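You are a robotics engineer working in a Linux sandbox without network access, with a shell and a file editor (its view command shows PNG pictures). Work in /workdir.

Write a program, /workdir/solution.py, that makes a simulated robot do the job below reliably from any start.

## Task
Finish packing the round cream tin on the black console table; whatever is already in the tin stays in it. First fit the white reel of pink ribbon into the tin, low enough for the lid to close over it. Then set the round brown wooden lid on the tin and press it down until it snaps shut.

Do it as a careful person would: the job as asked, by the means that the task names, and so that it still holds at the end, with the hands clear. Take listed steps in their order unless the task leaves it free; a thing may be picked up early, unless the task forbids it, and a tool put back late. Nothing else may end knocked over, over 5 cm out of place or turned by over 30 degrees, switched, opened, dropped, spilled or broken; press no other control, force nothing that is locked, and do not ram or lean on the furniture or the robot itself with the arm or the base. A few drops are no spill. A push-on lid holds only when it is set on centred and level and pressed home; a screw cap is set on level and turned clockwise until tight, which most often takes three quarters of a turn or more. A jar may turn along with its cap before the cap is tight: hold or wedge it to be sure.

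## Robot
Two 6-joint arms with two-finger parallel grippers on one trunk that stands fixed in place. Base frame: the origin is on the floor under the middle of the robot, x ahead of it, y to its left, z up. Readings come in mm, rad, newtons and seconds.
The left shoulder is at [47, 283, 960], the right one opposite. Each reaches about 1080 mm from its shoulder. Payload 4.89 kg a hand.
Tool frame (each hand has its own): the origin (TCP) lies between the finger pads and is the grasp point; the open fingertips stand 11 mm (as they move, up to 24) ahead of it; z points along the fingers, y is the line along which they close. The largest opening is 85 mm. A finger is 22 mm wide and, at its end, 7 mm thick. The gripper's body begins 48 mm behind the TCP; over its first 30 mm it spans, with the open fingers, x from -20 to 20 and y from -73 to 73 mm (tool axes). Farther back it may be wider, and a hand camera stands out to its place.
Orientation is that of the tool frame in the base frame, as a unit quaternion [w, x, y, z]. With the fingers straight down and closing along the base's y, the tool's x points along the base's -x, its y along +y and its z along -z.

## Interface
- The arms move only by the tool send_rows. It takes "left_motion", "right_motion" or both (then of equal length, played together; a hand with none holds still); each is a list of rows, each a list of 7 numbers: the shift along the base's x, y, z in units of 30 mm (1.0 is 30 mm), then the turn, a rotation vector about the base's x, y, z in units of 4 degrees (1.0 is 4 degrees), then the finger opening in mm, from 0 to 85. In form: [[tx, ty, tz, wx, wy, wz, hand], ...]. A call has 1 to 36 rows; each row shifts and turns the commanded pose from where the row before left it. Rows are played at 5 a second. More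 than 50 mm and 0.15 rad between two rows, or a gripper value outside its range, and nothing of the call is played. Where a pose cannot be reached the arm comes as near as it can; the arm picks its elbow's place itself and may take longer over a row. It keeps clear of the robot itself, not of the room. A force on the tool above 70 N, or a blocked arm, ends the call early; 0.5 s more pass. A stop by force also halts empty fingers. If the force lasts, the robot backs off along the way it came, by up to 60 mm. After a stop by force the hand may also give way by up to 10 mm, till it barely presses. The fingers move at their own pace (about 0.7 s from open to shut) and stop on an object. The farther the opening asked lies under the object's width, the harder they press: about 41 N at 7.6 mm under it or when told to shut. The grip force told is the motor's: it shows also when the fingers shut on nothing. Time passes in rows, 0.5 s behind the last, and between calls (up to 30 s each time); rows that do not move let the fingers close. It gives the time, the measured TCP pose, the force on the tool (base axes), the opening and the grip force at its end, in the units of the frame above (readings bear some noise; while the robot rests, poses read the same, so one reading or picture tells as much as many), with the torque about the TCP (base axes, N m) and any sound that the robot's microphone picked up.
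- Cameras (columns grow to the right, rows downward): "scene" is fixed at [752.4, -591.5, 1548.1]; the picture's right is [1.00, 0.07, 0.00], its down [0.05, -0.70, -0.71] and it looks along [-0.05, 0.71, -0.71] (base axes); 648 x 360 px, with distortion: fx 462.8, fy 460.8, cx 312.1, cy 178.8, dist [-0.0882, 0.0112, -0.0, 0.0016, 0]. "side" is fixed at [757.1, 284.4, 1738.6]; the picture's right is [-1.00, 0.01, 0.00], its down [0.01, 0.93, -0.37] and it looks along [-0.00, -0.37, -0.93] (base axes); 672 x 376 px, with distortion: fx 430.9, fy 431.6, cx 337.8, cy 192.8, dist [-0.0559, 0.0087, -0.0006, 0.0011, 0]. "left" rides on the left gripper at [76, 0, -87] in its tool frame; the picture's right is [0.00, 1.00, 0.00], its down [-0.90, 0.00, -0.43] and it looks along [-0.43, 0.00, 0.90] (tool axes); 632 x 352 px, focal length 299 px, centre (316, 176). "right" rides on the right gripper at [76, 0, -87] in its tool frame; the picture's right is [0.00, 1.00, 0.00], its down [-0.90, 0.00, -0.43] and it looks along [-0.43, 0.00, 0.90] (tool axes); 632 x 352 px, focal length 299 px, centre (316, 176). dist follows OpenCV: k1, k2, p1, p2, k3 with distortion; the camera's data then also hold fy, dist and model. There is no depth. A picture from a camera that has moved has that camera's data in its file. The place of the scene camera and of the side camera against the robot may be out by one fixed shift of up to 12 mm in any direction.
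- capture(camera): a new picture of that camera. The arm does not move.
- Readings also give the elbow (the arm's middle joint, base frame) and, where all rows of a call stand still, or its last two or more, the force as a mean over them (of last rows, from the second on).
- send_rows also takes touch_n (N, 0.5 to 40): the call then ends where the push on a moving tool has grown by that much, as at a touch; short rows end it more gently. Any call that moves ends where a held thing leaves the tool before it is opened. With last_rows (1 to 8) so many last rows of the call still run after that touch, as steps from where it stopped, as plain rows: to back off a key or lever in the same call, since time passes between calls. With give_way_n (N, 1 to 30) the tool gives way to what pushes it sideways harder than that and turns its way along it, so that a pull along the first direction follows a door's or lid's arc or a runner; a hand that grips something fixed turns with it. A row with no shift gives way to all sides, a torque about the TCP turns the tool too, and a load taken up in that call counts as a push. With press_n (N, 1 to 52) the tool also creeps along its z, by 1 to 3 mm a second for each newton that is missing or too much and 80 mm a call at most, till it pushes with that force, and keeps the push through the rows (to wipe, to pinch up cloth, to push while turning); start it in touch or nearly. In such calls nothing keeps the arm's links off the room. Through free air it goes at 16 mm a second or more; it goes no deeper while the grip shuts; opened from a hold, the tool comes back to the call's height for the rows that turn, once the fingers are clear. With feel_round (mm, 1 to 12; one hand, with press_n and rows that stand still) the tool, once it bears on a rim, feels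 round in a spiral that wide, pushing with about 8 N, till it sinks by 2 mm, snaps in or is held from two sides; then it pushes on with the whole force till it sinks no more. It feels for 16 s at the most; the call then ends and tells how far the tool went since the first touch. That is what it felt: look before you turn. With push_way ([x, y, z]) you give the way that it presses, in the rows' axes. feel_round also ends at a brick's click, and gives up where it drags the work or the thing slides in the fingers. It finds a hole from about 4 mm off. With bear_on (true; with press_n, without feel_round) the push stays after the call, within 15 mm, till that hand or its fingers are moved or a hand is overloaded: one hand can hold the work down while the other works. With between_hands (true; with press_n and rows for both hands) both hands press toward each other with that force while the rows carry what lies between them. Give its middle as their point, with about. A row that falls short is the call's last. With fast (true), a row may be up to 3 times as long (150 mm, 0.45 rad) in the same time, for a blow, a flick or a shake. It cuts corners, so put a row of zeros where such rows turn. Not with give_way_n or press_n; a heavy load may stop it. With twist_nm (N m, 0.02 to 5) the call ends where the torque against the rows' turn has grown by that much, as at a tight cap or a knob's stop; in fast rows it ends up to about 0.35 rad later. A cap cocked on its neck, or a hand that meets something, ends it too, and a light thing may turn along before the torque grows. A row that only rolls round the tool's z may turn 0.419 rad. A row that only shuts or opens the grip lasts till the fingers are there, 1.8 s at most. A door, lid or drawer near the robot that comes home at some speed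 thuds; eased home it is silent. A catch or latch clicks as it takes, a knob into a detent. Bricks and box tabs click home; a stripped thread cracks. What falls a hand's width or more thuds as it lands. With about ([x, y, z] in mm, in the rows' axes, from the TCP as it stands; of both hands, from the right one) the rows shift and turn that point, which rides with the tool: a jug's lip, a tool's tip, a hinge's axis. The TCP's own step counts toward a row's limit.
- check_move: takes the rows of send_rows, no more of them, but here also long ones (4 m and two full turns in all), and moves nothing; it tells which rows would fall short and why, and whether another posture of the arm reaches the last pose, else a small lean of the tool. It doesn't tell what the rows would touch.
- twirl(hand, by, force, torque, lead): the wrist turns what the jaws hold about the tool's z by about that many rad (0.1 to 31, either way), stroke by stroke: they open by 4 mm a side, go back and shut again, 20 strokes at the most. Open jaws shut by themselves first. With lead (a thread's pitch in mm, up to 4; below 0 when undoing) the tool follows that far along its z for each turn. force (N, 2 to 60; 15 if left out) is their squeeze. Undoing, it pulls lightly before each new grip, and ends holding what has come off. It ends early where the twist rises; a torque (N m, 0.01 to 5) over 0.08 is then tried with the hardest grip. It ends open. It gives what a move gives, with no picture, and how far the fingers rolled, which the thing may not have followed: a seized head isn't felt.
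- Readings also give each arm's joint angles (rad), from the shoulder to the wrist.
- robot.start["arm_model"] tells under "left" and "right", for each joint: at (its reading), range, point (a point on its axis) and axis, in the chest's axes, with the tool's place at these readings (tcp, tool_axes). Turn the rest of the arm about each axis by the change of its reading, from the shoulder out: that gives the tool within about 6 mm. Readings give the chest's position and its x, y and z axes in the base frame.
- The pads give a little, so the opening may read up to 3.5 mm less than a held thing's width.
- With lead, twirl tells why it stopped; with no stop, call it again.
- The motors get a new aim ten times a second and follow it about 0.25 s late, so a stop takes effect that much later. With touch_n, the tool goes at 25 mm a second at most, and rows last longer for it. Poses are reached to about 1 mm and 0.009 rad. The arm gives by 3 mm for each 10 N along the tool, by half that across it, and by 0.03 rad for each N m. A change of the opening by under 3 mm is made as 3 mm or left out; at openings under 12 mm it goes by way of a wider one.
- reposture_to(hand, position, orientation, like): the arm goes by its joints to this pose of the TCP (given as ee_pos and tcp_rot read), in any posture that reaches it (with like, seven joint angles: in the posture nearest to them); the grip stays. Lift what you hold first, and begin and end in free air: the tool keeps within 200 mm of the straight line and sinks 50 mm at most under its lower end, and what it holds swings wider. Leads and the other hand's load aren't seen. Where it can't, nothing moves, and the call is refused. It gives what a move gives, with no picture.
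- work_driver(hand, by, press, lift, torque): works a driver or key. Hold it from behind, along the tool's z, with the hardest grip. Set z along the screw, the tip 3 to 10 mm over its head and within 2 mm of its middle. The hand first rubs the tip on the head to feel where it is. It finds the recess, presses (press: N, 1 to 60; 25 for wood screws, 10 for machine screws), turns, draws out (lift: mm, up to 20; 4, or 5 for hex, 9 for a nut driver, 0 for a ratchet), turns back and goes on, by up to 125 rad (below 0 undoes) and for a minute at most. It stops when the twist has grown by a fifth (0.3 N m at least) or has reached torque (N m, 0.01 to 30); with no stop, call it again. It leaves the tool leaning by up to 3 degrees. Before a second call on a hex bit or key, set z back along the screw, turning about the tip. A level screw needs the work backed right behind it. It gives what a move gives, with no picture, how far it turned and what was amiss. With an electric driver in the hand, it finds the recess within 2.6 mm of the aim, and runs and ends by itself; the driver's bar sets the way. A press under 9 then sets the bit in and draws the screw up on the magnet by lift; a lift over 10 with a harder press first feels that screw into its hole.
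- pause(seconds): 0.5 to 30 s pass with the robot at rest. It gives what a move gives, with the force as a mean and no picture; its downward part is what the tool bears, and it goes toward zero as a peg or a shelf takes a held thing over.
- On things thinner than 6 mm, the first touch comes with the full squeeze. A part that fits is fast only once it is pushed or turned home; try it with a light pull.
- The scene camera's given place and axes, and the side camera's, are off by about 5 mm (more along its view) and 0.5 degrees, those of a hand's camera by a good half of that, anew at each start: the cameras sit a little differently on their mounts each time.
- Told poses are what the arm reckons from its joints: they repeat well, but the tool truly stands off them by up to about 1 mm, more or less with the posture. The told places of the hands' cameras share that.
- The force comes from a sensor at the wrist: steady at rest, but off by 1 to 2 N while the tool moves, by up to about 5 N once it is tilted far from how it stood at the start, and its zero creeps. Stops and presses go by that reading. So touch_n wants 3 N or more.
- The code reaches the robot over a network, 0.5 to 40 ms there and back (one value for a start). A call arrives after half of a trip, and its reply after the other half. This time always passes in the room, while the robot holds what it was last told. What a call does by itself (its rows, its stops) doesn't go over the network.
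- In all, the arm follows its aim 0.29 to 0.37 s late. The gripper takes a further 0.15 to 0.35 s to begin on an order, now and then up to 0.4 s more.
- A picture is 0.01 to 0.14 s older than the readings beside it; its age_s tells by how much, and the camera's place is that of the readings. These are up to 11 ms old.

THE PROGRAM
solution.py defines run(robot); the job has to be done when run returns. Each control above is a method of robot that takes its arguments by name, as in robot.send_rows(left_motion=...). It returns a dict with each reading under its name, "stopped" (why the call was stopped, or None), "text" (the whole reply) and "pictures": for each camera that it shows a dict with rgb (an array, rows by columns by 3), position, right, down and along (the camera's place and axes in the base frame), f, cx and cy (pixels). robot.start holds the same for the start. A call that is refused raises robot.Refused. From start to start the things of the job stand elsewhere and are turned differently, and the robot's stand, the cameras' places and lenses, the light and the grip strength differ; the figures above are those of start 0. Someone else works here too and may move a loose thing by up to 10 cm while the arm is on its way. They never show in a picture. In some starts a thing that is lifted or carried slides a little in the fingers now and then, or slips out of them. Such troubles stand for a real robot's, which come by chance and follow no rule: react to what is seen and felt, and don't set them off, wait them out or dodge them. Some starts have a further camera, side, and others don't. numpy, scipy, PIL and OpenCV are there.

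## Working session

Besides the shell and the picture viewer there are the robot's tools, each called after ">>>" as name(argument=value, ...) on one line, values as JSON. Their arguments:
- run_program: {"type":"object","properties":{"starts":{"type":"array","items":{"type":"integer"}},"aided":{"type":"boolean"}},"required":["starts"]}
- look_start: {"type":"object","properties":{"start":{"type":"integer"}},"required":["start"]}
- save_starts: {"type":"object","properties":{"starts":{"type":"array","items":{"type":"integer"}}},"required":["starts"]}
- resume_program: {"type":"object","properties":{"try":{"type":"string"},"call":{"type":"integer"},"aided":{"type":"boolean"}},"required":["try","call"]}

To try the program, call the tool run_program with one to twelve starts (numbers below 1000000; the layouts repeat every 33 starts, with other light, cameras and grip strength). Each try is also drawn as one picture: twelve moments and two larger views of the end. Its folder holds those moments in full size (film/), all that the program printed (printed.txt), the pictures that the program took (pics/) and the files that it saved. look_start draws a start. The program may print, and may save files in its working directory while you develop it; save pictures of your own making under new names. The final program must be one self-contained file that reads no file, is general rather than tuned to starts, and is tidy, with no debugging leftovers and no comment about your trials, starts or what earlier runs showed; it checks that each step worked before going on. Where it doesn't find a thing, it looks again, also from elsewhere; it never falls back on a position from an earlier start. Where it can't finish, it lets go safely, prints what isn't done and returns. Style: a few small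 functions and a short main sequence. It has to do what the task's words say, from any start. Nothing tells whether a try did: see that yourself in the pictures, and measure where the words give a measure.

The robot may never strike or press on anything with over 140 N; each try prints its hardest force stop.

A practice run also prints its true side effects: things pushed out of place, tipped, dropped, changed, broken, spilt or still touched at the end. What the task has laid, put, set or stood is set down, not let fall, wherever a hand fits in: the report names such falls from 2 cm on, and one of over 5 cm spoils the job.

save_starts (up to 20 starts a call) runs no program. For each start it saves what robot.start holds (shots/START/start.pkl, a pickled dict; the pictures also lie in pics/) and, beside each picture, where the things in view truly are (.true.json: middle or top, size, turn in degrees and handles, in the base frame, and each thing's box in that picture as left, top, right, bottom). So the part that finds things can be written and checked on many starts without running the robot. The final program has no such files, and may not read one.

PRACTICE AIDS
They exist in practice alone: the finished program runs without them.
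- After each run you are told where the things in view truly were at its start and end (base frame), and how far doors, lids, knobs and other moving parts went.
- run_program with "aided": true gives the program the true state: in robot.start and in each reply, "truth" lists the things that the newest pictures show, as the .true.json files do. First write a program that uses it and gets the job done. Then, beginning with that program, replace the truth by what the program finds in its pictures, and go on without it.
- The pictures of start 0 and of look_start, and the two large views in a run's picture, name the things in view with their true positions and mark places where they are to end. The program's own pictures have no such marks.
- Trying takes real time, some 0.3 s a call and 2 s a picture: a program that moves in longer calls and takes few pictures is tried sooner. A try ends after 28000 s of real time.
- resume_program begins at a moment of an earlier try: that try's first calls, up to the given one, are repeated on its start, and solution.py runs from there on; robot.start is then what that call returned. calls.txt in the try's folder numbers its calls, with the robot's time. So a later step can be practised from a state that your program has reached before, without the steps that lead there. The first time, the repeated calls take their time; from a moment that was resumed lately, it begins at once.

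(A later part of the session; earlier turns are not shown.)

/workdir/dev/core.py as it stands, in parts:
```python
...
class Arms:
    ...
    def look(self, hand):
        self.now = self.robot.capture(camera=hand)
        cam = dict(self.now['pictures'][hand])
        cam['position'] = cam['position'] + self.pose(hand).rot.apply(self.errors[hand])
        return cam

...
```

>>> run_program(starts=[13,28,26], aided=true)

```text
start 13: the program crashed; ended at 6 s after 4 calls; force stops 0; side effects: none; picture: runs/009_start13/film.png
truly, at the start (base frame, mm): ribbon reel middle [874.0, 230.0, 758.0], turned -28.0 degrees; round tin middle [923.0, 53.0, 790.0], turned -176.0 degrees; ring binder middle [1040.0, 365.0, 887.0], turned -90.0 degrees; ring binder middle [1040.0, 412.0, 887.0], turned -90.0 degrees; ring binder middle [1040.0, 460.0, 887.0], turned -90.0 degrees; paper flower vase middle [1070.0, 260.0, 996.0], turned 0.0 degrees; ring binder middle [1040.0, 507.0, 887.0], turned -90.0 degrees
truly, at the end (base frame, mm): ribbon reel middle [874.0, 230.0, 758.0], turned -28.0 degrees; round tin middle [923.0, 53.0, 790.0], turned -176.0 degrees; round tin lid middle [930.0, -170.0, 757.0], turned 0.0 degrees; paper flower vase middle [1070.0, 260.0, 996.0], turned 0.0 degrees; ribbon reel middle [923.0, 53.0, 762.0], turned -176.0 degrees; ring binder middle [1040.0, 365.0, 887.0], turned -90.0 degrees; ring binder middle [1040.0, 412.0, 887.0], turned -90.0 degrees; near console drawer middle [905.0, 185.0, 625.0], slid to 0.0 (shut 0.0, open 240.0); ring binder middle [1040.0, 460.0, 887.0], turned -90.0 degrees
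truly, parts that move: near console drawer slides from 0 (shut) to 240 (open) mm: 0 at the start, 0 to 0 on the way, 0 at the end
  1   2.9 fit_reel>arrange>survey>travel: l[657.5, 149.6, 1040.3] F[0.4, -0.2, 0.9] w85.2 r[539.6, -149.6, 1040.4] F[-1.7, 0.6, 0.6] w85.2 | eel[874, 230, 758] tin[923, 53, 790]y-176 
  2   4.9 fit_reel>arrange>survey>travel: l[760.4, 150.5, 1040.8] F[-0.5, -0.1, 1.5] w85.2 r[759.7, -150.5, 1039.1] F[-1.8, 1.1, 0.4] w85.2 | eel[874, 230, 758] tin[923, 53, 790]y-176 lid[930, -170, 757] 
  3   6.1 fit_reel>arrange>survey>travel: l[759.8, 149.4, 1039.3] F[0.1, 0.1, 0.9] w85.2 r[760.4, -150.7, 1040.0] F[-1.4, 0.9, 0.1] w85.2 | eel[874, 230, 758] tin[923, 53, 790]y-176 lid[930, -170, 757] 
Traceback (most recent call last):
  File "solution.py", line 630, in run
    if attempt(arms, fit_reel, 'fitting the reel into the tin') and attempt(arms, set_lid, 'setting the lid on the tin'):
       ~~~~~~~^^^^^^^^^^^^^^^^^^^^^^^^^^^^^^^^^^^^^^^^^^^^^^^^^
  File "solution.py", line 620, in attempt
    step(arms)
    ~~~~^^^^^^
  File "solution.py", line 515, in fit_reel
    places = arrange(arms, (TIN, LID, REEL))
  File "solution.py", line 432, in arrange
    places = survey(arms, things)
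  File "solution.py", line 332, in survey
    cams = [arms.look(hand) for hand in HANDS]
            ~~~~~~~~~^^^^^^
  File "solution.py", line 665, in _look2
    cam = _look(self, hand); _T['call'] += 1; cam['id'] = '%03d_%s' % (_T['call'], hand)
  File "solution.py", line 266, in look
    cam['position'] = cam['position'] + self.pose(hand).rot.apply(self.errors[hand])
                                        ~~~~~~~~~^^^^^^
  File "solution.py", line 250, in pose
    w, x, y, z = self.now[f'{hand}_tcp_rot']
                 ~~~~~~~~^^^^^^^^^^^^^^^^^^^
KeyError: 'left_tcp_rot'

start 28: the program crashed; ended at 5 s after 4 calls; force stops 0; side effects: none; picture: runs/009_start28/film.png
truly, at the start (base frame, mm): ribbon reel middle [827.0, 240.0, 758.0], turned -5.0 degrees; round tin middle [1079.0, 177.0, 790.0], turned 29.0 degrees; card blank middle [605.0, -560.0, 880.0], turned -93.0 degrees; paper flower vase middle [1070.0, 310.0, 996.0], turned 0.0 degrees; ring binder middle [1040.0, 415.0, 887.0], turned -90.0 degrees; kraft gift tag middle [755.0, -560.0, 881.0], turned -86.0 degrees
truly, at the end (base frame, mm): ribbon reel middle [827.0, 240.0, 758.0], turned -5.0 degrees; round tin middle [1079.0, 177.0, 790.0], turned 29.0 degrees; round tin lid middle [930.0, -120.0, 757.0], turned 0.0 degrees; paper flower vase middle [1070.0, 310.0, 996.0], turned 0.0 degrees; ring binder middle [1040.0, 415.0, 887.0], turned -90.0 degrees; ribbon reel middle [1079.0, 177.0, 762.0], turned 29.0 degrees; kraft gift tag middle [755.0, -560.0, 881.0], turned -86.0 degrees; ring binder middle [1040.0, 462.0, 887.0], turned -90.0 degrees; near console drawer middle [905.0, 235.0, 625.0], slid to 0.0 (shut 0.0, open 240.0)
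truly, parts that move: near console drawer slides from 0 (shut) to 240 (open) mm: 0 at the start, 0 to 0 on the way, 0 at the end
  1   2.4 fit_reel>arrange>survey>travel: l[650.3, 149.6, 1039.6] F[0.2, 0.5, -0.7] w85.0 r[593.1, -150.0, 1040.4] F[-0.6, -0.5, -0.1] w85.0 | eel[827, 240, 758] tin[1079, 177, 790]y29 lid[930, -120, 757] 
  2   4.0 fit_reel>arrange>survey>travel: l[759.1, 150.7, 1040.2] F[-0.1, 0.2, -0.6] w85.0 r[760.3, -150.0, 1038.8] F[-0.8, -0.9, -0.7] w85.0 | eel[827, 240, 758] tin[1079, 177, 790]y29 lid[930, -120, 757] 
  3   5.3 fit_reel>arrange>survey>travel: l[760.3, 149.7, 1040.2] F[0.0, 0.3, -0.8] w85.0 r[760.3, -150.1, 1040.9] F[-0.6, -0.9, -0.1] w85.0 | eel[827, 240, 758] tin[1079, 177, 790]y29 lid[930, -120, 757] 
Traceback (most recent call last):
  File "solution.py", line 630, in run
    if attempt(arms, fit_reel, 'fitting the reel into the tin') and attempt(arms, set_lid, 'setting the lid on the tin'):
       ~~~~~~~^^^^^^^^^^^^^^^^^^^^^^^^^^^^^^^^^^^^^^^^^^^^^^^^^
  File "solution.py", line 620, in attempt
    step(arms)
    ~~~~^^^^^^
  File "solution.py", line 515, in fit_reel
    places = arrange(arms, (TIN, LID, REEL))
  File "solution.py", line 432, in arrange
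    places = survey(arms, things)
  File "solution.py", line 332, in survey
    cams = [arms.look(hand) for hand in HANDS]
            ~~~~~~~~~^^^^^^
  File "solution.py", line 665, in _look2
    cam = _look(self, hand); _T['call'] += 1; cam['id'] = '%03d_%s' % (_T['call'], hand)
  File "solution.py", line 266, in look
    cam['position'] = cam['position'] + self.pose(hand).rot.apply(self.errors[hand])
                                        ~~~~~~~~~^^^^^^
  File "solution.py", line 250, in pose
    w, x, y, z = self.now[f'{hand}_tcp_rot']
                 ~~~~~~~~^^^^^^^^^^^^^^^^^^^
KeyError: 'left_tcp_rot'

start 26: the program crashed; ended at 6 s after 4 calls; force stops 0; side effects: none; picture: runs/009_start26/film.png
truly, at the start (base frame, mm): ribbon reel middle [856.0, 232.0, 758.0], turned 111.0 degrees; round tin middle [880.0, -17.0, 790.0], turned -94.0 degrees
truly, at the end (base frame, mm): ribbon reel middle [856.0, 232.0, 758.0], turned 111.0 degrees; round tin middle [880.0, -17.0, 790.0], turned -94.0 degrees; round tin lid middle [930.0, -170.0, 757.0], turned 0.0 degrees; ribbon reel middle [880.0, -17.0, 762.0], turned -94.0 degrees; paper flower vase middle [1070.0, 260.0, 996.0], turned 0.0 degrees; ring binder middle [1040.0, 365.0, 887.0], turned -90.0 degrees; ring binder middle [1040.0, 412.0, 887.0], turned -90.0 degrees; near console drawer middle [905.0, 185.0, 625.0], slid to 0.0 (shut 0.0, open 240.0); ring binder middle [1040.0, 460.0, 887.0], turned -90.0 degrees
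truly, parts that move: near console drawer slides from 0 (shut) to 240 (open) mm: 0 at the start, 0 to 0 on the way, 0 at the end
  1   2.0 fit_reel>arrange>survey>travel: l[512.6, 149.9, 1039.5] F[-0.1, 0.1, 0.6] w85.2 r[532.0, -149.7, 1040.1] F[0.2, 0.0, 0.3] w85.2 | eel[856, 232, 758] tin[880, -17, 790]y-94 
  2   4.2 fit_reel>arrange>survey>travel: l[760.2, 150.1, 1041.0] F[-0.6, -0.3, -0.4] w85.2 r[760.2, -150.1, 1040.4] F[-0.4, 0.4, 0.5] w85.2 | eel[856, 232, 758] tin[880, -17, 790]y-94 lid[930, -170, 757] 
  3   5.5 fit_reel>arrange>survey>travel: l[760.0, 150.5, 1039.4] F[-1.1, 0.7, -0.2] w85.2 r[760.0, -150.3, 1039.9] F[1.2, 0.6, 0.8] w85.2 | eel[856, 232, 758] tin[880, -17, 790]y-94 lid[930, -170, 757] 
Traceback (most recent call last):
  File "solution.py", line 630, in run
    if attempt(arms, fit_reel, 'fitting the reel into the tin') and attempt(arms, set_lid, 'setting the lid on the tin'):
       ~~~~~~~^^^^^^^^^^^^^^^^^^^^^^^^^^^^^^^^^^^^^^^^^^^^^^^^^
  File "solution.py", line 620, in attempt
    step(arms)
    ~~~~^^^^^^
  File "solution.py", line 515, in fit_reel
    places = arrange(arms, (TIN, LID, REEL))
  File "solution.py", line 432, in arrange
    places = survey(arms, things)
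  File "solution.py", line 332, in survey
    cams = [arms.look(hand) for hand in HANDS]
            ~~~~~~~~~^^^^^^
  File "solution.py", line 665, in _look2
    cam = _look(self, hand); _T['call'] += 1; cam['id'] = '%03d_%s' % (_T['call'], hand)
  File "solution.py", line 266, in look
    cam['position'] = cam['position'] + self.pose(hand).rot.apply(self.errors[hand])
                                        ~~~~~~~~~^^^^^^
  File "solution.py", line 250, in pose
    w, x, y, z = self.now[f'{hand}_tcp_rot']
                 ~~~~~~~~^^^^^^^^^^^^^^^^^^^
KeyError: 'left_tcp_rot'
```

```bash
cd /workdir && python3 - <<'E'
s=open('dev/core.py').read()
s=s.replace("""        self.now = self.robot.capture(camera=hand)
        cam = dict(self.now['pictures'][hand])
""","""        cam = dict(self.robot.capture(camera=hand)['pictures'][hand])
""")
open('dev/core.py','w').write(s)
E
cat dev/core.py dev/wrap.py > solution.py; python3 -c "import solution"
```

```text
(no output)
```

>>> run_program(starts=[13], aided=true)

```text
start 13: the program ran to its end; ended at 159 s after 142 calls; force stops 0; side effects: none; picture: runs/010_start13/film.png
truly, at the start (base frame, mm): ribbon reel middle [874.0, 230.0, 758.0], turned -28.0 degrees; round tin middle [923.0, 53.0, 790.0], turned -176.0 degrees; ring binder middle [1040.0, 365.0, 887.0], turned -90.0 degrees; ring binder middle [1040.0, 412.0, 887.0], turned -90.0 degrees; ring binder middle [1040.0, 460.0, 887.0], turned -90.0 degrees; paper flower vase middle [1070.0, 260.0, 996.0], turned 0.0 degrees; ring binder middle [1040.0, 507.0, 887.0], turned -90.0 degrees
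truly, at the end (base frame, mm): ribbon reel middle [917.0, 53.0, 788.0], turned -39.0 degrees; round tin middle [916.0, 53.0, 790.0], turned -176.0 degrees; card blank middle [605.0, -610.0, 880.0], turned -93.0 degrees; kraft gift tag middle [755.0, -610.0, 881.0], turned -86.0 degrees; embossing folder middle [418.0, -665.0, 940.0], turned to -0.0 degrees (shut 0.0, open 105.0); embosser bed middle [420.0, -670.0, 930.0], slid to -1.0 (shut -1.0, open 237.0)
truly, parts that move: near console drawer slides from 0 (shut) to 240 (open) mm: 0 at the start, 0 to 0 on the way, 0 at the end; embossing folder turns from 0 (shut) to 105 (open) degrees: -0 at the start, -0 to -0 on the way, -0 at the end; embosser bed slides from -1 (shut) to 237 (open) mm: -1 at the start, -1 to -1 on the way, -1 at the end
eel[917, 53, 788] tin[916, 53, 790]y-176 lid[916, 53, 827] 
127 146.8 press_lid>survey>travel: l[760.2, 150.2, 1039.3] F[0.2, -0.5, 1.5] w85.2 r[759.0, -150.5, 1040.4] F[-0.6, 0.4, 0.0] w85.2 | eel[917, 53, 788] tin[916, 53, 790]y-176 lid[916, 53, 827] 
      find tin in ['128_left']: [1109.5  525. ] score 0.36 err [193.5 472. ]
      find tin in ['129_right']: [ 975.   -384.75] score 0.38 err [  59.  -437.8]
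130 148.4 press_lid>survey>travel: l[760.0, 110.8, 1040.9] F[0.2, -0.5, 1.2] w85.2 r[759.8, -110.3, 1040.0] F[-1.7, 0.7, 0.2] w85.2 | eel[917, 53, 788] tin[916, 53, 790]y-176 lid[916, 53, 827] 
131 149.3 press_lid>survey>travel: l[790.0, 109.5, 1039.5] F[0.1, -0.4, 0.9] w85.2 r[789.3, -109.3, 1040.3] F[-1.5, 0.5, 0.6] w85.2 | eel[917, 53, 788] tin[916, 53, 790]y-176 lid[916, 53, 827] 
132 150.5 press_lid>survey>travel: l[789.8, 109.6, 1039.4] F[0.0, -0.8, 0.0] w85.2 r[790.5, -110.6, 1039.6] F[-1.3, 1.4, -0.1] w85.2 | eel[917, 53, 788] tin[916, 53, 790]y-176 lid[916, 53, 827] 
      find tin in ['133_left']: [1066.75  360.75] score 0.28 err [150.8 307.8]
      find tin in ['134_right']: [1051.   -351.75] score 0.24 err [ 135.  -404.8]
135 152.2 press_lid>survey>travel: l[720.2, 110.4, 1039.5] F[0.8, -0.9, 1.0] w85.2 r[720.1, -110.5, 1039.0] F[-1.3, 0.1, 0.8] w85.2 | eel[917, 53, 788] tin[916, 53, 790]y-176 lid[916, 53, 827] 
136 153.7 press_lid>survey>travel: l[719.7, 239.8, 1040.5] F[-0.4, -1.1, 0.9] w85.2 r[720.1, -240.1, 1040.0] F[-0.2, 1.0, 0.0] w85.2 | eel[917, 53, 788] tin[916, 53, 790]y-176 lid[916, 53, 827] 
137 154.9 press_lid>survey>travel: l[719.8, 239.5, 1040.2] F[0.0, -1.0, 0.9] w85.2 r[720.2, -240.0, 1039.9] F[-0.5, 0.9, 0.2] w85.2 | eel[917, 53, 788] tin[916, 53, 790]y-176 lid[916, 53, 827] 
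      find tin in ['138_left']: [1043.5   429.25] score 0.35 err [127.5 376.2]
      find tin in ['139_right']: [914.    49.75] score 0.34 err [-2.  -3.2]
Trouble while pressing the lid shut: the tin was not found.
Not done: pressing the lid shut.
140 156.9 park>travel: l[600.7, 240.2, 1039.9] F[1.2, -0.2, 0.3] w85.2 r[599.2, -239.7, 1039.3] F[-1.1, 0.3, 0.7] w85.2 | eel[917, 53, 788] tin[916, 53, 790]y-176 lid[916, 53, 827] 
141 158.2 park>travel: l[600.2, 299.7, 1050.4] F[0.5, 0.1, 0.2] w85.2 r[600.2, -300.0, 1051.5] F[-1.0, -0.2, -0.1] w85.2 | eel[917, 53, 788] tin[916, 53, 790]y-176 
142 159.4 park>travel: l[599.5, 299.8, 1050.2] F[0.4, -0.2, 0.2] w85.2 r[600.5, -299.5, 1049.6] F[-0.6, -0.5, 0.1] w85.2 | eel[917, 53, 788] tin[916, 53, 790]y-176
```

```bash
cd /workdir && head -125 runs/010_start13/printed.txt | cut -c1-260
```

```text
  1   2.5 fit_reel>arrange>survey>travel: l[657.4, 149.6, 1040.4] F[0.0, 0.1, 1.0] w85.2 r[539.7, -149.6, 1040.4] F[-1.1, 0.8, 0.8] w85.2 | eel[874, 230, 758] tin[923, 53, 790]y-176 
  2   4.6 fit_reel>arrange>survey>travel: l[760.8, 150.5, 1039.8] F[-0.1, 0.0, 0.9] w85.2 r[759.6, -150.7, 1039.3] F[-1.3, 0.0, 0.3] w85.2 | eel[874, 230, 758] tin[923, 53, 790]y-176 lid[930, -170, 757] 
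  3   5.8 fit_reel>arrange>survey>travel: l[759.4, 149.9, 1039.5] F[-0.5, 0.1, 0.2] w85.2 r[760.0, -149.9, 1039.8] F[-1.2, 0.2, 1.0] w85.2 | eel[874, 230, 758] tin[923, 53, 790]y-176 lid[930, -170, 757] 
      find tin in ['004_left']: [924.75  52.5 ] score 0.98 err [ 1.8 -0.5]
      find tin in ['005_right']: [921.5   50.75] score 0.91 err [-1.5 -2.2]
      find lid in ['004_left']: [ 932.5 -172. ] score 0.93 err [ 2.5 -2. ]
      find lid in ['005_right']: [ 929.25 -171.75] score 0.96 err [-0.8 -1.8]
      find reel in ['004_left']: [875.25 229.25] score 0.99 err [ 1.2 -0.8]
      find reel in ['005_right']: [872.5  225.75] score 0.85 err [-1.5 -4.2]
  6   8.5 fit_reel>use>park>travel: r[600.1, -149.7, 1039.5] F[-0.7, 0.1, 0.9] w85.2 | eel[874, 230, 758] tin[923, 53, 790]y-176 lid[930, -170, 757] 
  7  10.2 fit_reel>use>park>travel: r[600.4, -300.9, 1050.4] F[-0.4, 0.3, 0.4] w85.2 | eel[874, 230, 758] tin[923, 53, 790]y-176 
  8  11.4 fit_reel>use>park>travel: r[600.6, -299.5, 1050.2] F[-1.2, -0.4, 0.2] w85.2 | eel[874, 230, 758] tin[923, 53, 790]y-176 
  9  12.4 fit_reel>use>grip: l[759.5, 149.9, 1039.4] F[-0.1, -0.2, 0.6] w85.2 | eel[874, 230, 758] tin[923, 53, 790]y-176 
 10  14.1 fit_reel>approach>home_in>hover>travel: l[759.4, 230.5, 900.0] F[-0.2, -0.6, 0.7] w85.2 | eel[874, 230, 758] tin[923, 53, 790]y-176 
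 11  15.5 fit_reel>approach>home_in>hover>travel: l[871.9, 230.0, 900.6] F[-0.5, -0.7, 0.0] w85.2 | eel[874, 230, 758] tin[923, 53, 790]y-176 lid[930, -170, 757] 
 12  17.2 fit_reel>approach>home_in>hover>travel: l[871.4, 230.4, 811.0] F[0.2, -0.8, 1.0] w85.2 | eel[874, 230, 758] tin[923, 53, 790]y-176 lid[930, -170, 757] 
      find reel in ['013_left']: [874.5 229.5] score 0.98 err [ 0.5 -0.5]
 14  18.5 fit_reel>approach>home_in>hover>travel: l[870.3, 230.9, 812.2] F[0.0, -0.4, 0.8] w85.2 | eel[874, 230, 758] tin[923, 53, 790]y-176 lid[930, -170, 757] 
      find reel in ['015_left']: [874.5 229.5] score 0.98 err [ 0.5 -0.5]
 16  21.0 fit_reel>feel: l[870.3, 229.8, 775.7] F[-0.4, 0.0, 1.6] w85.2 | eel[874, 230, 758] tin[923, 53, 790]y-176 lid[930, -170, 757] 
 17  23.3 fit_reel>grip: l[869.8, 228.9, 776.2] F[0.1, -0.2, 0.8] w73.7 | eel[874, 228, 758] tin[923, 53, 790]y-176 lid[930, -170, 757] 
 18  24.9 fit_reel>approach>home_in>hover>travel>rise: l[870.1, 228.9, 899.6] F[0.4, -0.4, 0.2] w73.7 | eel[874, 228, 881] tin[923, 53, 790]y-176 lid[930, -170, 757] 
 19  26.5 fit_reel>approach>home_in>hover>travel: l[870.6, 54.5, 899.6] F[-0.2, -0.3, -0.3] w73.7 | eel[874, 53, 881]~1 tin[923, 53, 790]y-176 lid[930, -170, 757] 
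 20  27.7 fit_reel>approach>home_in>hover>travel: l[920.9, 53.7, 900.2] F[-0.3, -0.1, 0.1] w73.7 | eel[925, 53, 882] tin[923, 53, 790]y-176 lid[930, -170, 757] 
 21  28.9 fit_reel>approach>home_in>hover>travel: l[921.1, 54.0, 884.6] F[-0.2, -0.6, 0.6] w73.7 | eel[925, 53, 866]~1 tin[923, 53, 790]y-176 lid[930, -170, 757] 
      find tin in ['022_left']: [923.5  52.5] score 0.96 err [ 0.5 -0.5]
 23  30.3 fit_reel>approach>home_in>hover>travel: l[919.2, 54.6, 884.3] F[-0.5, -0.2, 0.2] w73.7 | eel[923, 53, 866] tin[923, 53, 790]y-176 lid[930, -170, 757] 
      find tin in ['024_left']: [923.25  52.5 ] score 0.97 err [ 0.2 -0.5]
 25  33.5 fit_reel>feel: l[919.2, 53.9, 843.9] F[0.1, -0.3, 1.2] w73.7 | eel[923, 53, 826] tin[923, 53, 790]y-176 lid[930, -170, 757] stopped in row 12 (left hand): the force on the tool changed by as much as was asked; the commanded pose now lies on the row's
 26  35.0 fit_reel>grip: l[919.2, 53.9, 843.9] F[0.0, -0.2, 0.4] w81.6 | eel[922, 53, 788] tin[922, 54, 790]y-177 lid[930, -170, 757] 
 27  36.0 fit_reel>rise: l[919.4, 54.3, 899.4] F[-0.4, -0.6, -0.1] w81.6 | eel[922, 53, 788] tin[922, 54, 790]y-177 lid[930, -170, 757] 
 28  37.2 fit_reel>touch_top>use>park>travel: r[599.7, -299.7, 1050.4] F[-0.1, -0.4, 0.5] w85.2 | eel[922, 53, 788] tin[922, 54, 790]y-177 lid[930, -170, 757] 
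 29  39.1 fit_reel>touch_top>use>grip: l[919.4, 54.2, 899.7] F[-0.5, -0.8, 0.5] w0.0 | eel[922, 53, 788] tin[922, 54, 790]y-177 lid[930, -170, 757] 
 30  40.3 fit_reel>touch_top>approach>home_in>hover>travel: l[925.8, 52.3, 884.6] F[-0.3, -0.8, 1.0] w0.0 | eel[922, 53, 788] tin[922, 54, 790]y-177 lid[930, -170, 757] 
      find tin in ['031_left']: [922.25  53.  ] score 0.84 err [ 0.2 -1. ]
 32  41.6 fit_reel>touch_top>approach>home_in>hover>travel: l[924.7, 51.3, 885.0] F[-0.1, -0.1, 1.0] w0.0 | eel[922, 53, 788] tin[922, 54, 790]y-177 lid[930, -170, 757] 
      find tin in ['033_left']: [922.25  53.25] score 0.84 err [ 0.2 -0.8]
 34  45.9 fit_reel>touch_top>feel: l[924.3, 51.8, 824.9] F[-0.2, -0.4, 2.0] w0.0 | eel[922, 53, 788] tin[922, 54, 790]y-177 lid[930, -170, 757] stopped in row 18 (left hand): the force on the tool changed by as much as was asked; the commanded pose now lies on
 35  47.1 set_lid>arrange>survey>travel>rise: l[925.2, 51.4, 899.2] F[-0.1, -0.4, 0.1] w84.7 | eel[922, 53, 788] tin[922, 54, 790]y-177 lid[930, -170, 757] 
 36  48.8 set_lid>arrange>survey>travel: l[759.7, 52.0, 899.4] F[0.7, -0.9, 0.6] w85.2 r[599.6, -150.1, 1039.6] F[-0.9, 0.3, -0.2] w85.2 | eel[922, 53, 788] tin[922, 54, 790]y-177 lid[930, -170, 757] 
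 37  50.4 set_lid>arrange>survey>travel: l[760.2, 149.4, 1040.7] F[0.7, -0.2, -0.1] w85.2 r[760.9, -150.0, 1040.2] F[-1.7, 0.5, 0.6] w85.2 | eel[922, 53, 788] tin[922, 54, 790]y-177 lid[930, -170, 757] 
 38  51.7 set_lid>arrange>survey>travel: l[760.3, 149.6, 1039.4] F[-0.5, -0.3, 0.7] w85.2 r[759.7, -149.4, 1040.0] F[-1.4, -0.3, 0.1] w85.2 | eel[922, 53, 788] tin[922, 54, 790]y-177 lid[930, -170, 757] 
      find tin in ['039_left']: [923.    53.25] score 0.98 err [ 1.  -0.8]
      find tin in ['040_right']: [920.25  51.5 ] score 0.90 err [-1.8 -2.5]
      find lid in ['039_left']: [ 932. -172.] score 0.93 err [ 2. -2.]
      find lid in ['040_right']: [ 929.  -171.5] score 0.96 err [-1.  -1.5]
 41  56.3 set_lid>home_in>hover>travel: l[760.2, -104.0, 901.7] F[0.5, -1.0, 1.0] w85.2 r[759.8, -285.4, 901.3] F[1.5, 1.5, 0.6] w85.2 | eel[922, 53, 788] tin[922, 54, 790]y-177 lid[930, -170, 757] 
 42  58.0 set_lid>home_in>hover>travel: l[838.7, -103.2, 901.2] F[-0.4, -1.0, 0.6] w85.2 r[922.6, -283.4, 902.0] F[1.5, 1.5, 0.3] w85.2 | eel[922, 53, 788] tin[922, 54, 790]y-177 lid[930, -170, 757] 
 43  59.2 set_lid>home_in>hover>travel: l[838.3, -103.5, 901.6] F[-0.4, -1.3, 0.6] w85.2 r[923.3, -284.0, 902.4] F[1.4, 0.8, 0.8] w85.2 | eel[922, 53, 788] tin[922, 54, 790]y-177 lid[930, -170, 757] 
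 44  60.3 set_lid>home_in>hover: l[876.0, -131.5, 902.6] F[-0.2, -0.7, 0.6] w85.2 r[925.7, -237.3, 901.8] F[1.3, 1.3, 0.8] w85.2 | eel[922, 53, 788] tin[922, 54, 790]y-177 lid[930, -170, 757] 
 45  62.1 set_lid>home_in>hover: l[877.1, -132.1, 803.9] F[-0.1, -1.5, 1.0] w85.2 r[925.6, -237.3, 803.6] F[1.0, 1.8, 1.1] w85.2 | eel[922, 53, 788] tin[922, 54, 790]y-177 lid[930, -170, 757] 
      find lid in ['046_left', '047_right']: [ 930.5  -170.75] score 0.73 err [ 0.5 -0.8]
 48  63.6 set_lid>home_in>hover: l[878.2, -131.6, 803.9] F[-0.2, -0.8, 0.6] w85.2 r[926.8, -236.6, 803.5] F[0.7, 1.7, 1.0] w85.2 | eel[922, 53, 788] tin[922, 54, 790]y-177 lid[930, -170, 757] 
      find lid in ['049_left', '050_right']: [ 930.75 -170.75] score 0.73 err [ 0.8 -0.8]
 51  66.6 set_lid>feel: l[877.9, -131.5, 764.1] F[-0.1, -1.2, 1.3] w85.2 r[926.9, -236.5, 764.6] F[1.0, 1.8, 1.6] w85.2 | eel[922, 53, 788] tin[922, 54, 790]y-177 lid[930, -170, 757] 
 52  68.2 set_lid: l[888.4, -138.3, 763.9] F[-0.3, -0.4, 0.3] w85.2 r[928.4, -224.5, 764.1] F[1.5, 0.9, 0.9] w85.2 | eel[922, 53, 788] tin[922, 54, 790]y-177 lid[931, -170, 757] 
 53  70.1 set_lid>squeeze_lid: l[889.8, -140.8, 763.8] F[-14.6, 17.2, 3.5] w86.4 r[928.1, -225.0, 766.8] F[14.5, -16.3, 0.3] w86.4 | eel[922, 53, 788] tin[922, 54, 790]y-177 lid[932, -172, 759]~1 
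 54  72.7 set_lid>seat_lid>home_in>hover>carry_lid: l[890.2, -141.3, 876.1] F[-13.2, 15.9, -0.2] w86.4 r[928.5, -225.5, 880.1] F[13.9, -16.3, -0.2] w86.4 | eel[922, 53, 788] tin[922, 54, 790]y-177 lid[933, -172, 872]~2 
 55  76.8 set_lid>seat_lid>home_in>hover>carry_lid: l[888.1, 95.4, 877.4] F[-3.8, 16.9, -1.1] w86.4 r[904.7, 4.4, 880.7] F[5.3, -16.0, 3.3] w86.4 | eel[922, 53, 788] tin[922, 54, 790]y-177 lid[921, 55, 872]~2 
 56  78.2 set_lid>seat_lid>home_in>hover>carry_lid: l[889.8, 94.5, 860.6] F[-2.7, 16.5, -1.1] w86.4 r[906.3, 3.5, 863.8] F[3.3, -15.6, 2.7] w86.4 | eel[922, 53, 788] tin[922, 54, 790]y-177 lid[923, 54, 856]~2 
      find tin in ['057_left', '058_right']: [922.    53.25] score 0.86 err [ 0.  -0.8]
 59  79.6 set_lid>seat_lid>home_in>hover>carry_lid: l[888.7, 94.2, 860.2] F[-2.0, 16.9, -1.3] w86.4 r[905.2, 3.1, 863.3] F[2.7, -16.4, 2.4] w86.4 | eel[922, 53, 788] tin[922, 54, 790]y-177 lid[922, 54, 855]~2 
      find tin in ['060_left', '061_right']: [922.25  53.25] score 0.86 err [ 0.2 -0.8]
 62  81.0 set_lid>seat_lid>carry_lid: l[888.6, 93.9, 856.1] F[-3.2, 16.5, -0.7] w86.4 r[905.3, 3.0, 858.9] F[3.2, -15.4, 2.7] w86.4 | eel[922, 53, 788] tin[922, 54, 790]y-177 lid[922, 53, 851]~2 
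 63  82.3 set_lid>seat_lid>lower_lid>carry_lid: l[888.8, 93.9, 855.0] F[-3.6, 16.4, -1.0] w86.4 r[905.3, 2.9, 857.8] F[4.0, -16.0, 2.7] w86.4 | eel[922, 53, 788] tin[922, 54, 790]y-177 lid[922, 53, 850]~2 
 64  83.5 set_lid>seat_lid>lower_lid>carry_lid: l[889.0, 93.9, 852.6] F[-3.5, 16.1, -1.1] w86.4 r[905.4, 3.1, 855.5] F[3.0, -15.6, 2.6] w86.4 | eel[922, 53, 788] tin[922, 54, 790]y-177 lid[922, 53, 848]~2 
 65  84.7 set_lid>seat_lid>lower_lid>carry_lid: l[888.4, 93.9, 850.5] F[-4.4, 16.7, -0.6] w86.4 r[905.0, 2.8, 853.2] F[4.2, -16.0, 3.1] w86.4 | eel[922, 53, 788] tin[922, 54, 790]y-177 lid[922, 53, 846]~2 
 66  86.0 set_lid>seat_lid>lower_lid>carry_lid: l[888.8, 94.4, 848.2] F[-3.0, 17.3, -0.9] w86.4 r[905.3, 3.4, 851.0] F[3.0, -16.6, 3.6] w86.4 | eel[922, 53, 788] tin[922, 54, 790]y-177 lid[922, 54, 843]~1 
 67  87.2 set_lid>seat_lid>lower_lid>carry_lid: l[888.6, 93.9, 846.4] F[-3.1, 16.6, -0.5] w86.4 r[905.4, 2.8, 849.3] F[3.9, -16.0, 2.6] w86.4 | eel[922, 53, 788] tin[922, 54, 790]y-177 lid[922, 53, 841]~1 
 68  88.5 set_lid>seat_lid>lower_lid>carry_lid: l[888.9, 93.9, 844.0] F[-3.7, 16.9, -1.0] w86.4 r[905.4, 2.8, 846.8] F[3.9, -15.6, 3.0] w86.4 | eel[922, 53, 788] tin[922, 54, 790]y-177 lid[922, 53, 839]~2 
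 69  89.7 set_lid>seat_lid>lower_lid>carry_lid: l[888.2, 94.0, 842.1] F[-3.9, 16.4, 0.3] w86.4 r[904.9, 2.7, 845.2] F[4.0, -15.8, 2.6] w86.4 | eel[922, 53, 788] tin[922, 54, 790]y-177 lid[922, 53, 837]~2 
 70  90.9 set_lid>seat_lid>lower_lid>carry_lid: l[888.6, 93.9, 840.3] F[-3.1, 16.1, -0.5] w86.4 r[905.3, 2.9, 843.3] F[3.5, -15.0, 2.4] w86.4 | eel[922, 53, 788] tin[922, 54, 790]y-177 lid[922, 53, 835]~2 
 71  92.2 set_lid>seat_lid>lower_lid>carry_lid: l[888.7, 94.0, 838.3] F[-2.3, 16.4, 0.1] w86.4 r[905.6, 3.1, 841.2] F[4.0, -15.1, 2.4] w86.4 | eel[922, 53, 788] tin[922, 54, 790]y-177 lid[922, 53, 833]~2 
 72  93.4 set_lid>seat_lid>lower_lid>carry_lid: l[888.6, 94.1, 836.0] F[-4.1, 16.2, -1.1] w86.4 r[904.9, 3.1, 839.2] F[4.8, -15.8, 2.4] w86.4 | eel[922, 53, 788] tin[922, 54, 790]y-177 lid[922, 53, 831]~2 
 73  94.7 set_lid>seat_lid>lower_lid>carry_lid: l[888.9, 94.2, 834.6] F[-3.3, 16.0, -1.0] w86.4 r[905.7, 3.2, 837.6] F[3.5, -15.1, 3.1] w86.4 | eel[922, 53, 788] tin[922, 54, 790]y-177 lid[922, 54, 830]~2 
 74  95.9 set_lid>seat_lid>lower_lid>carry_lid: l[888.7, 94.0, 833.1] F[-3.1, 17.4, -0.3] w86.4 r[905.5, 3.0, 835.8] F[3.2, -15.5, 2.7] w86.4 | eel[922, 53, 788] tin[922, 53, 790]y-177 lid[922, 53, 828]~1 
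 75  97.1 set_lid>seat_lid>lower_lid>carry_lid: l[888.6, 94.0, 832.9] F[-4.5, 16.3, 2.3] w86.4 r[905.2, 2.8, 834.8] F[5.1, -15.4, 4.2] w86.4 | eel[922, 53, 788] tin[922, 53, 790]y-177 lid[922, 53, 828]~1 
 76  98.4 set_lid>seat_lid>lower_lid>carry_lid: l[888.8, 93.5, 832.4] F[-4.5, 17.6, 4.5] w86.4 r[905.2, 2.7, 833.5] F[5.5, -15.7, 5.6] w86.4 | eel[922, 53, 788] tin[922, 53, 790]y-177 lid[922, 53, 827]~1 
 77  99.8 set_lid>release_lid: l[881.4, 97.1, 830.1] F[-0.4, -1.4, 0.4] w85.2 r[899.0, -1.0, 828.9] F[0.5, 2.9, 0.7] w85.2 | eel[917, 53, 788] tin[916, 53, 790]y-176 lid[916, 53, 827] heard: snap
 78 101.1 set_lid>release_lid>rise: l[881.3, 97.0, 899.8] F[-0.9, -1.0, -0.3] w85.2 r[899.3, -0.9, 900.6] F[1.1, 2.9, 1.3] w85.2 | eel[917, 53, 788] tin[916, 53, 790]y-176 lid[916, 53, 827] 
 79 102.1 set_lid>release_lid: l[846.3, 149.4, 918.9] F[0.2, -1.3, 0.1] w85.2 r[885.0, -64.5, 918.3] F[0.6, 2.3, 0.1] w85.2 | eel[917, 53, 788] tin[916, 53, 790]y-176 lid[916, 53, 827] 
 80 103.5 press_lid>survey>travel: l[760.0, 149.2, 918.9] F[-0.3, -1.0, 1.2] w85.2 r[760.1, -64.9, 918.7] F[0.6, 2.4, 0.5] w85.2 | eel[917, 53, 788] tin[916, 53, 790]y-176 lid[916, 53, 827] 
 81 106.8 press_lid>survey>travel: l[759.2, 150.1, 1039.4] F[0.5, -0.3, 0.3] w85.2 r[760.2, -149.3, 1039.4] F[-0.1, 0.1, 0.2] w85.2 | eel[917, 53, 788] tin[916, 53, 790]y-176 lid[916, 53, 827] 
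 82 108.0 press_lid>survey>travel: l[760.1, 149.9, 1040.4] F[0.2, 0.1, 0.8] w85.2 r[759.9, -150.0, 1040.4] F[-0.8, 0.4, -0.2] w85.2 | eel[917, 53, 788] tin[916, 53, 790]y-176 lid[916, 53, 827] 
      find tin in ['083_left']: [1099.25  514.25] score 0.38 err [183.2 461.2]
      find tin in ['084_right']: [914.25  49.75] score 0.37 err [-1.8 -3.2]
 85 109.5 press_lid>survey>travel: l[760.3, 110.2, 1040.0] F[0.3, -0.7, 0.5] w85.2 r[759.8, -110.4, 1040.1] F[-0.8, 1.0, -0.1] w85.2 | eel[917, 53, 788] tin[916, 53, 790]y-176 lid[916, 53, 827] 
 86 111.2 press_lid>survey>travel: l[789.8, 110.2, 1041.1] F[0.8, 0.2, 0.5] w85.2 r[790.0, -109.9, 1039.6] F[-1.3, 0.7, 0.2] w85.2 | eel[917, 53, 788] tin[916, 53, 790]y-176 lid[916, 53, 827] 
 87 113.3 press_lid>survey>travel: l[790.4, 109.8, 1038.9] F[0.0, -0.3, 1.2] w85.2 r[789.8, -109.9, 1039.6] F[-1.5, 1.1, 0.2] w85.2 | eel[917, 53, 788] tin[916, 53, 790]y-176 lid[916, 53, 827] 
      find tin in ['088_left']: [1067.75  361.25] score 0.28 err [151.8 308.2]
      find tin in ['089_right']: [1040.   -340.75] score 0.24 err [ 124.  -393.8]
 90 115.0 press_lid>survey>travel: l[719.6, 110.0, 1038.6] F[0.1, -1.1, 0.7] w85.2 r[720.6, -109.6, 1039.6] F[-1.1, 0.7, 0.6] w85.2 | eel[917, 53, 788] tin[916, 53, 790]y-176 lid[916, 53, 827] 
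 91 116.4 press_lid>survey>travel: l[720.2, 240.4, 1040.7] F[0.5, -0.6, -0.2] w85.2 r[719.2, -240.1, 1040.8] F[-1.1, 0.3, 1.0] w85.2 | eel[917, 53, 788] tin[916, 53, 790]y-176 lid[916, 53, 827] 
 92 117.7 press_lid>survey>travel: l[719.8, 239.3, 1039.8] F[0.1, 0.0, 1.1] w85.2 r[720.0, -240.3, 1039.7] F[-1.6, 0.7, 0.6] w85.2 | eel[917, 53, 788] tin[916, 53, 790]y-176 lid[916, 53, 827] 
      find tin in ['093_left']: [1045.25  430.25] score 0.35 err [129.2 377.2]
      find tin in ['094_right']: [913.75  49.5 ] score 0.36 err [-2.2 -3.5]
Trouble while pressing the lid shut: the tin was not found.
 95 119.4 press_lid>survey>travel: l[720.0, 149.9, 1039.6] F[0.1, 0.1, 1.0] w85.2 r[720.2, -149.6, 1039.8] F[-1.4, 0.6, 0.5] w85.2 | eel[917, 53, 788] tin[916, 53, 790]y-176 lid[916, 53, 827] 
 96 120.5 press_lid>survey>travel: l[760.6, 149.9, 1040.0] F[0.4, 0.3, 0.8] w85.2 r[759.8, -149.9, 1040.0] F[-1.4, 0.4, 0.9] w85.2 | eel[917, 53, 788] tin[916, 53, 790]y-176 lid[916, 53, 827] 
 97 121.8 press_lid>survey>travel: l[759.2, 150.1, 1040.8] F[-0.6, 0.3, 0.9] w85.2 r[760.3, -150.2, 1040.4] F[-1.5, 0.6, 0.7] w85.2 | eel[917, 53, 788] tin[916, 53, 790]y-176 lid[916, 53, 827] 
      find tin in ['098_left']: [974. 429.] score 0.25 err [ 58. 376.]
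      find tin in ['099_right']: [ 968.5  -377.75] score 0.37 err [  52.5 -430.8]
100 123.4 press_lid>survey>travel: l[759.5, 110.5, 1040.2] F[0.3, -0.4, 0.4] w85.2 r[760.0, -109.5, 1040.0] F[-0.8, 0.9, -0.2] w85.2 | eel[917, 53, 788] tin[916, 53, 790]y-176 lid[916, 53, 827] 
101 124.5 press_lid>survey>travel: l[789.4, 109.9, 1039.7] F[0.0, -1.3, 1.2] w85.2 r[789.8, -110.3, 1039.9] F[-0.8, 0.5, 1.0] w85.2 | eel[917, 53, 788] tin[916, 53, 790]y-176 lid[916, 53, 827] 
102 125.8 press_lid>survey>travel: l[790.4, 109.4, 1039.4] F[0.0, -1.1, 0.9] w85.2 r[790.6, -110.5, 1039.7] F[-0.9, 0.9, 0.3] w85.2 | eel[917, 53, 788] tin[916, 53, 790]y-176 lid[916, 53, 827] 
      find tin in ['103_left']: [1082.5   374.75] score 0.29 err [166.5 321.8]
      find tin in ['104_right']: [1051.25 -351.5 ] score 0.24 err [ 135.2 -404.5]
105 127.7 press_lid>survey>travel: l[720.4, 110.0, 1039.2] F[0.8, -0.5, 1.3] w85.2 r[719.8, -109.9, 1039.7] F[-0.9, 0.8, 0.6] w85.2 | eel[917, 53, 788] tin[916, 53, 790]y-176 lid[916, 53, 827] 
106 129.2 press_lid>survey>travel: l[719.8, 239.4, 1040.6] F[-0.5, -0.6, 0.9] w85.2 r[720.1, -240.7, 1040.8] F[-0.9, 0.9, 0.8] w85.2 | eel[917, 53, 788] tin[916, 53, 790]y-176 lid[916, 53, 827] 
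107 130.4 press_lid>survey>travel: l[719.6, 240.3, 1040.0] F[-0.5, -1.0, 1.2] w85.2 r[720.6, -239.6, 1039.7] F[-1.1, 0.9, 1.5] w85.2 | eel[917, 53, 788] tin[916, 53, 790]y-176 lid[916, 53, 827] 
      find tin in ['108_left']: [1042.   428.5] score 0.39 err [126.  375.5]
      find tin in ['109_right']: [913.5   49.75] score 0.35 err [-2.5 -3.2]
Trouble while pressing the lid shut: the tin was not found.
110 132.1 press_lid>survey>travel: l[719.6, 150.2, 1039.7] F[0.4, 0.3, 0.3] w85.2 r[720.2, -149.8, 1039.7] F[-0.9, -0.2, 1.0] w85.2 | eel[917, 53, 788] tin[916, 53, 790]y-176 lid[916, 53, 827] 
111 133.2 press_lid>survey>travel: l[760.0, 149.8, 1039.8] F[-0.4, -0.3, 0.1] w85.2 r[759.6, -149.6, 1039.6] F[-1.9, 0.6, 0.4] w85.2 | eel[917, 53, 788] tin[916, 53, 790]y-176 lid[916, 53, 827] 
112 134.4 press_lid>survey>travel: l[759.9, 149.9, 1039.8] F[-0.3, -0.4, 0.5] w85.2 r[760.5, -150.2, 1039.8] F[-1.9, 0.0, 0.4] w85.2 | eel[917, 53, 788] tin[916, 53, 790]y-176 lid[916, 53, 827] 
      find tin in ['113_left']: [974.  428.5] score 0.29 err [ 58.  375.5]
      find tin in ['114_right']: [ 969.5 -378.5] score 0.37 err [  53.5 -431.5]
115 136.0 press_lid>survey>travel: l[760.3, 110.1, 1041.4] F[0.5, -0.5, 0.0] w85.2 r[760.0, -110.2, 1040.7] F[-1.3, 0.6, 0.2] w85.2 | eel[917, 53, 788] tin[916, 53, 790]y-176 lid[916, 53, 827] 
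116 137.1 press_lid>survey>travel: l[789.0, 109.9, 1039.6] F[0.1, -0.8, 0.7] w85.2 r[789.9, -110.0, 1040.3] F[-1.9, 1.2, 0.3] w85.2 | eel[917, 53, 788] tin[916, 53, 790]y-176 lid[916, 53, 827] 
117 138.3 press_lid>survey>travel: l[790.3, 109.7, 1039.1] F[-0.2, -0.2, 0.9] w85.2 r[790.3, -109.9, 1039.9] F[-1.3, 1.0, 0.4] w85.2 | eel[917, 53, 788] tin[916, 53, 790]y-176 lid[916, 53, 827] 
      find tin in ['118_left']: [1067.25  361.25] score 0.29 err [151.2 308.2]
      find tin in ['119_right']: [1052. -352.] score 0.22 err [ 136. -405.]
120 140.0 press_lid>survey>travel: l[720.8, 110.1, 1039.4] F[0.3, -0.6, 0.7] w85.2 r[720.4, -109.6, 1039.3] F[-0.8, 0.4, 0.2] w85.2 | eel[917, 53, 788] tin[916, 53, 790]y-176 lid[916, 53, 827] 
121 141.5 press_lid>survey>travel: l[719.5, 240.2, 1040.1] F[0.2, -0.9, 0.5] w85.2 r[719.9, -240.3, 1040.7] F[-0.8, 1.0, 0.7] w85.2 | eel[917, 53, 788] tin[916, 53, 790]y-176 lid[916, 53, 827] 
```

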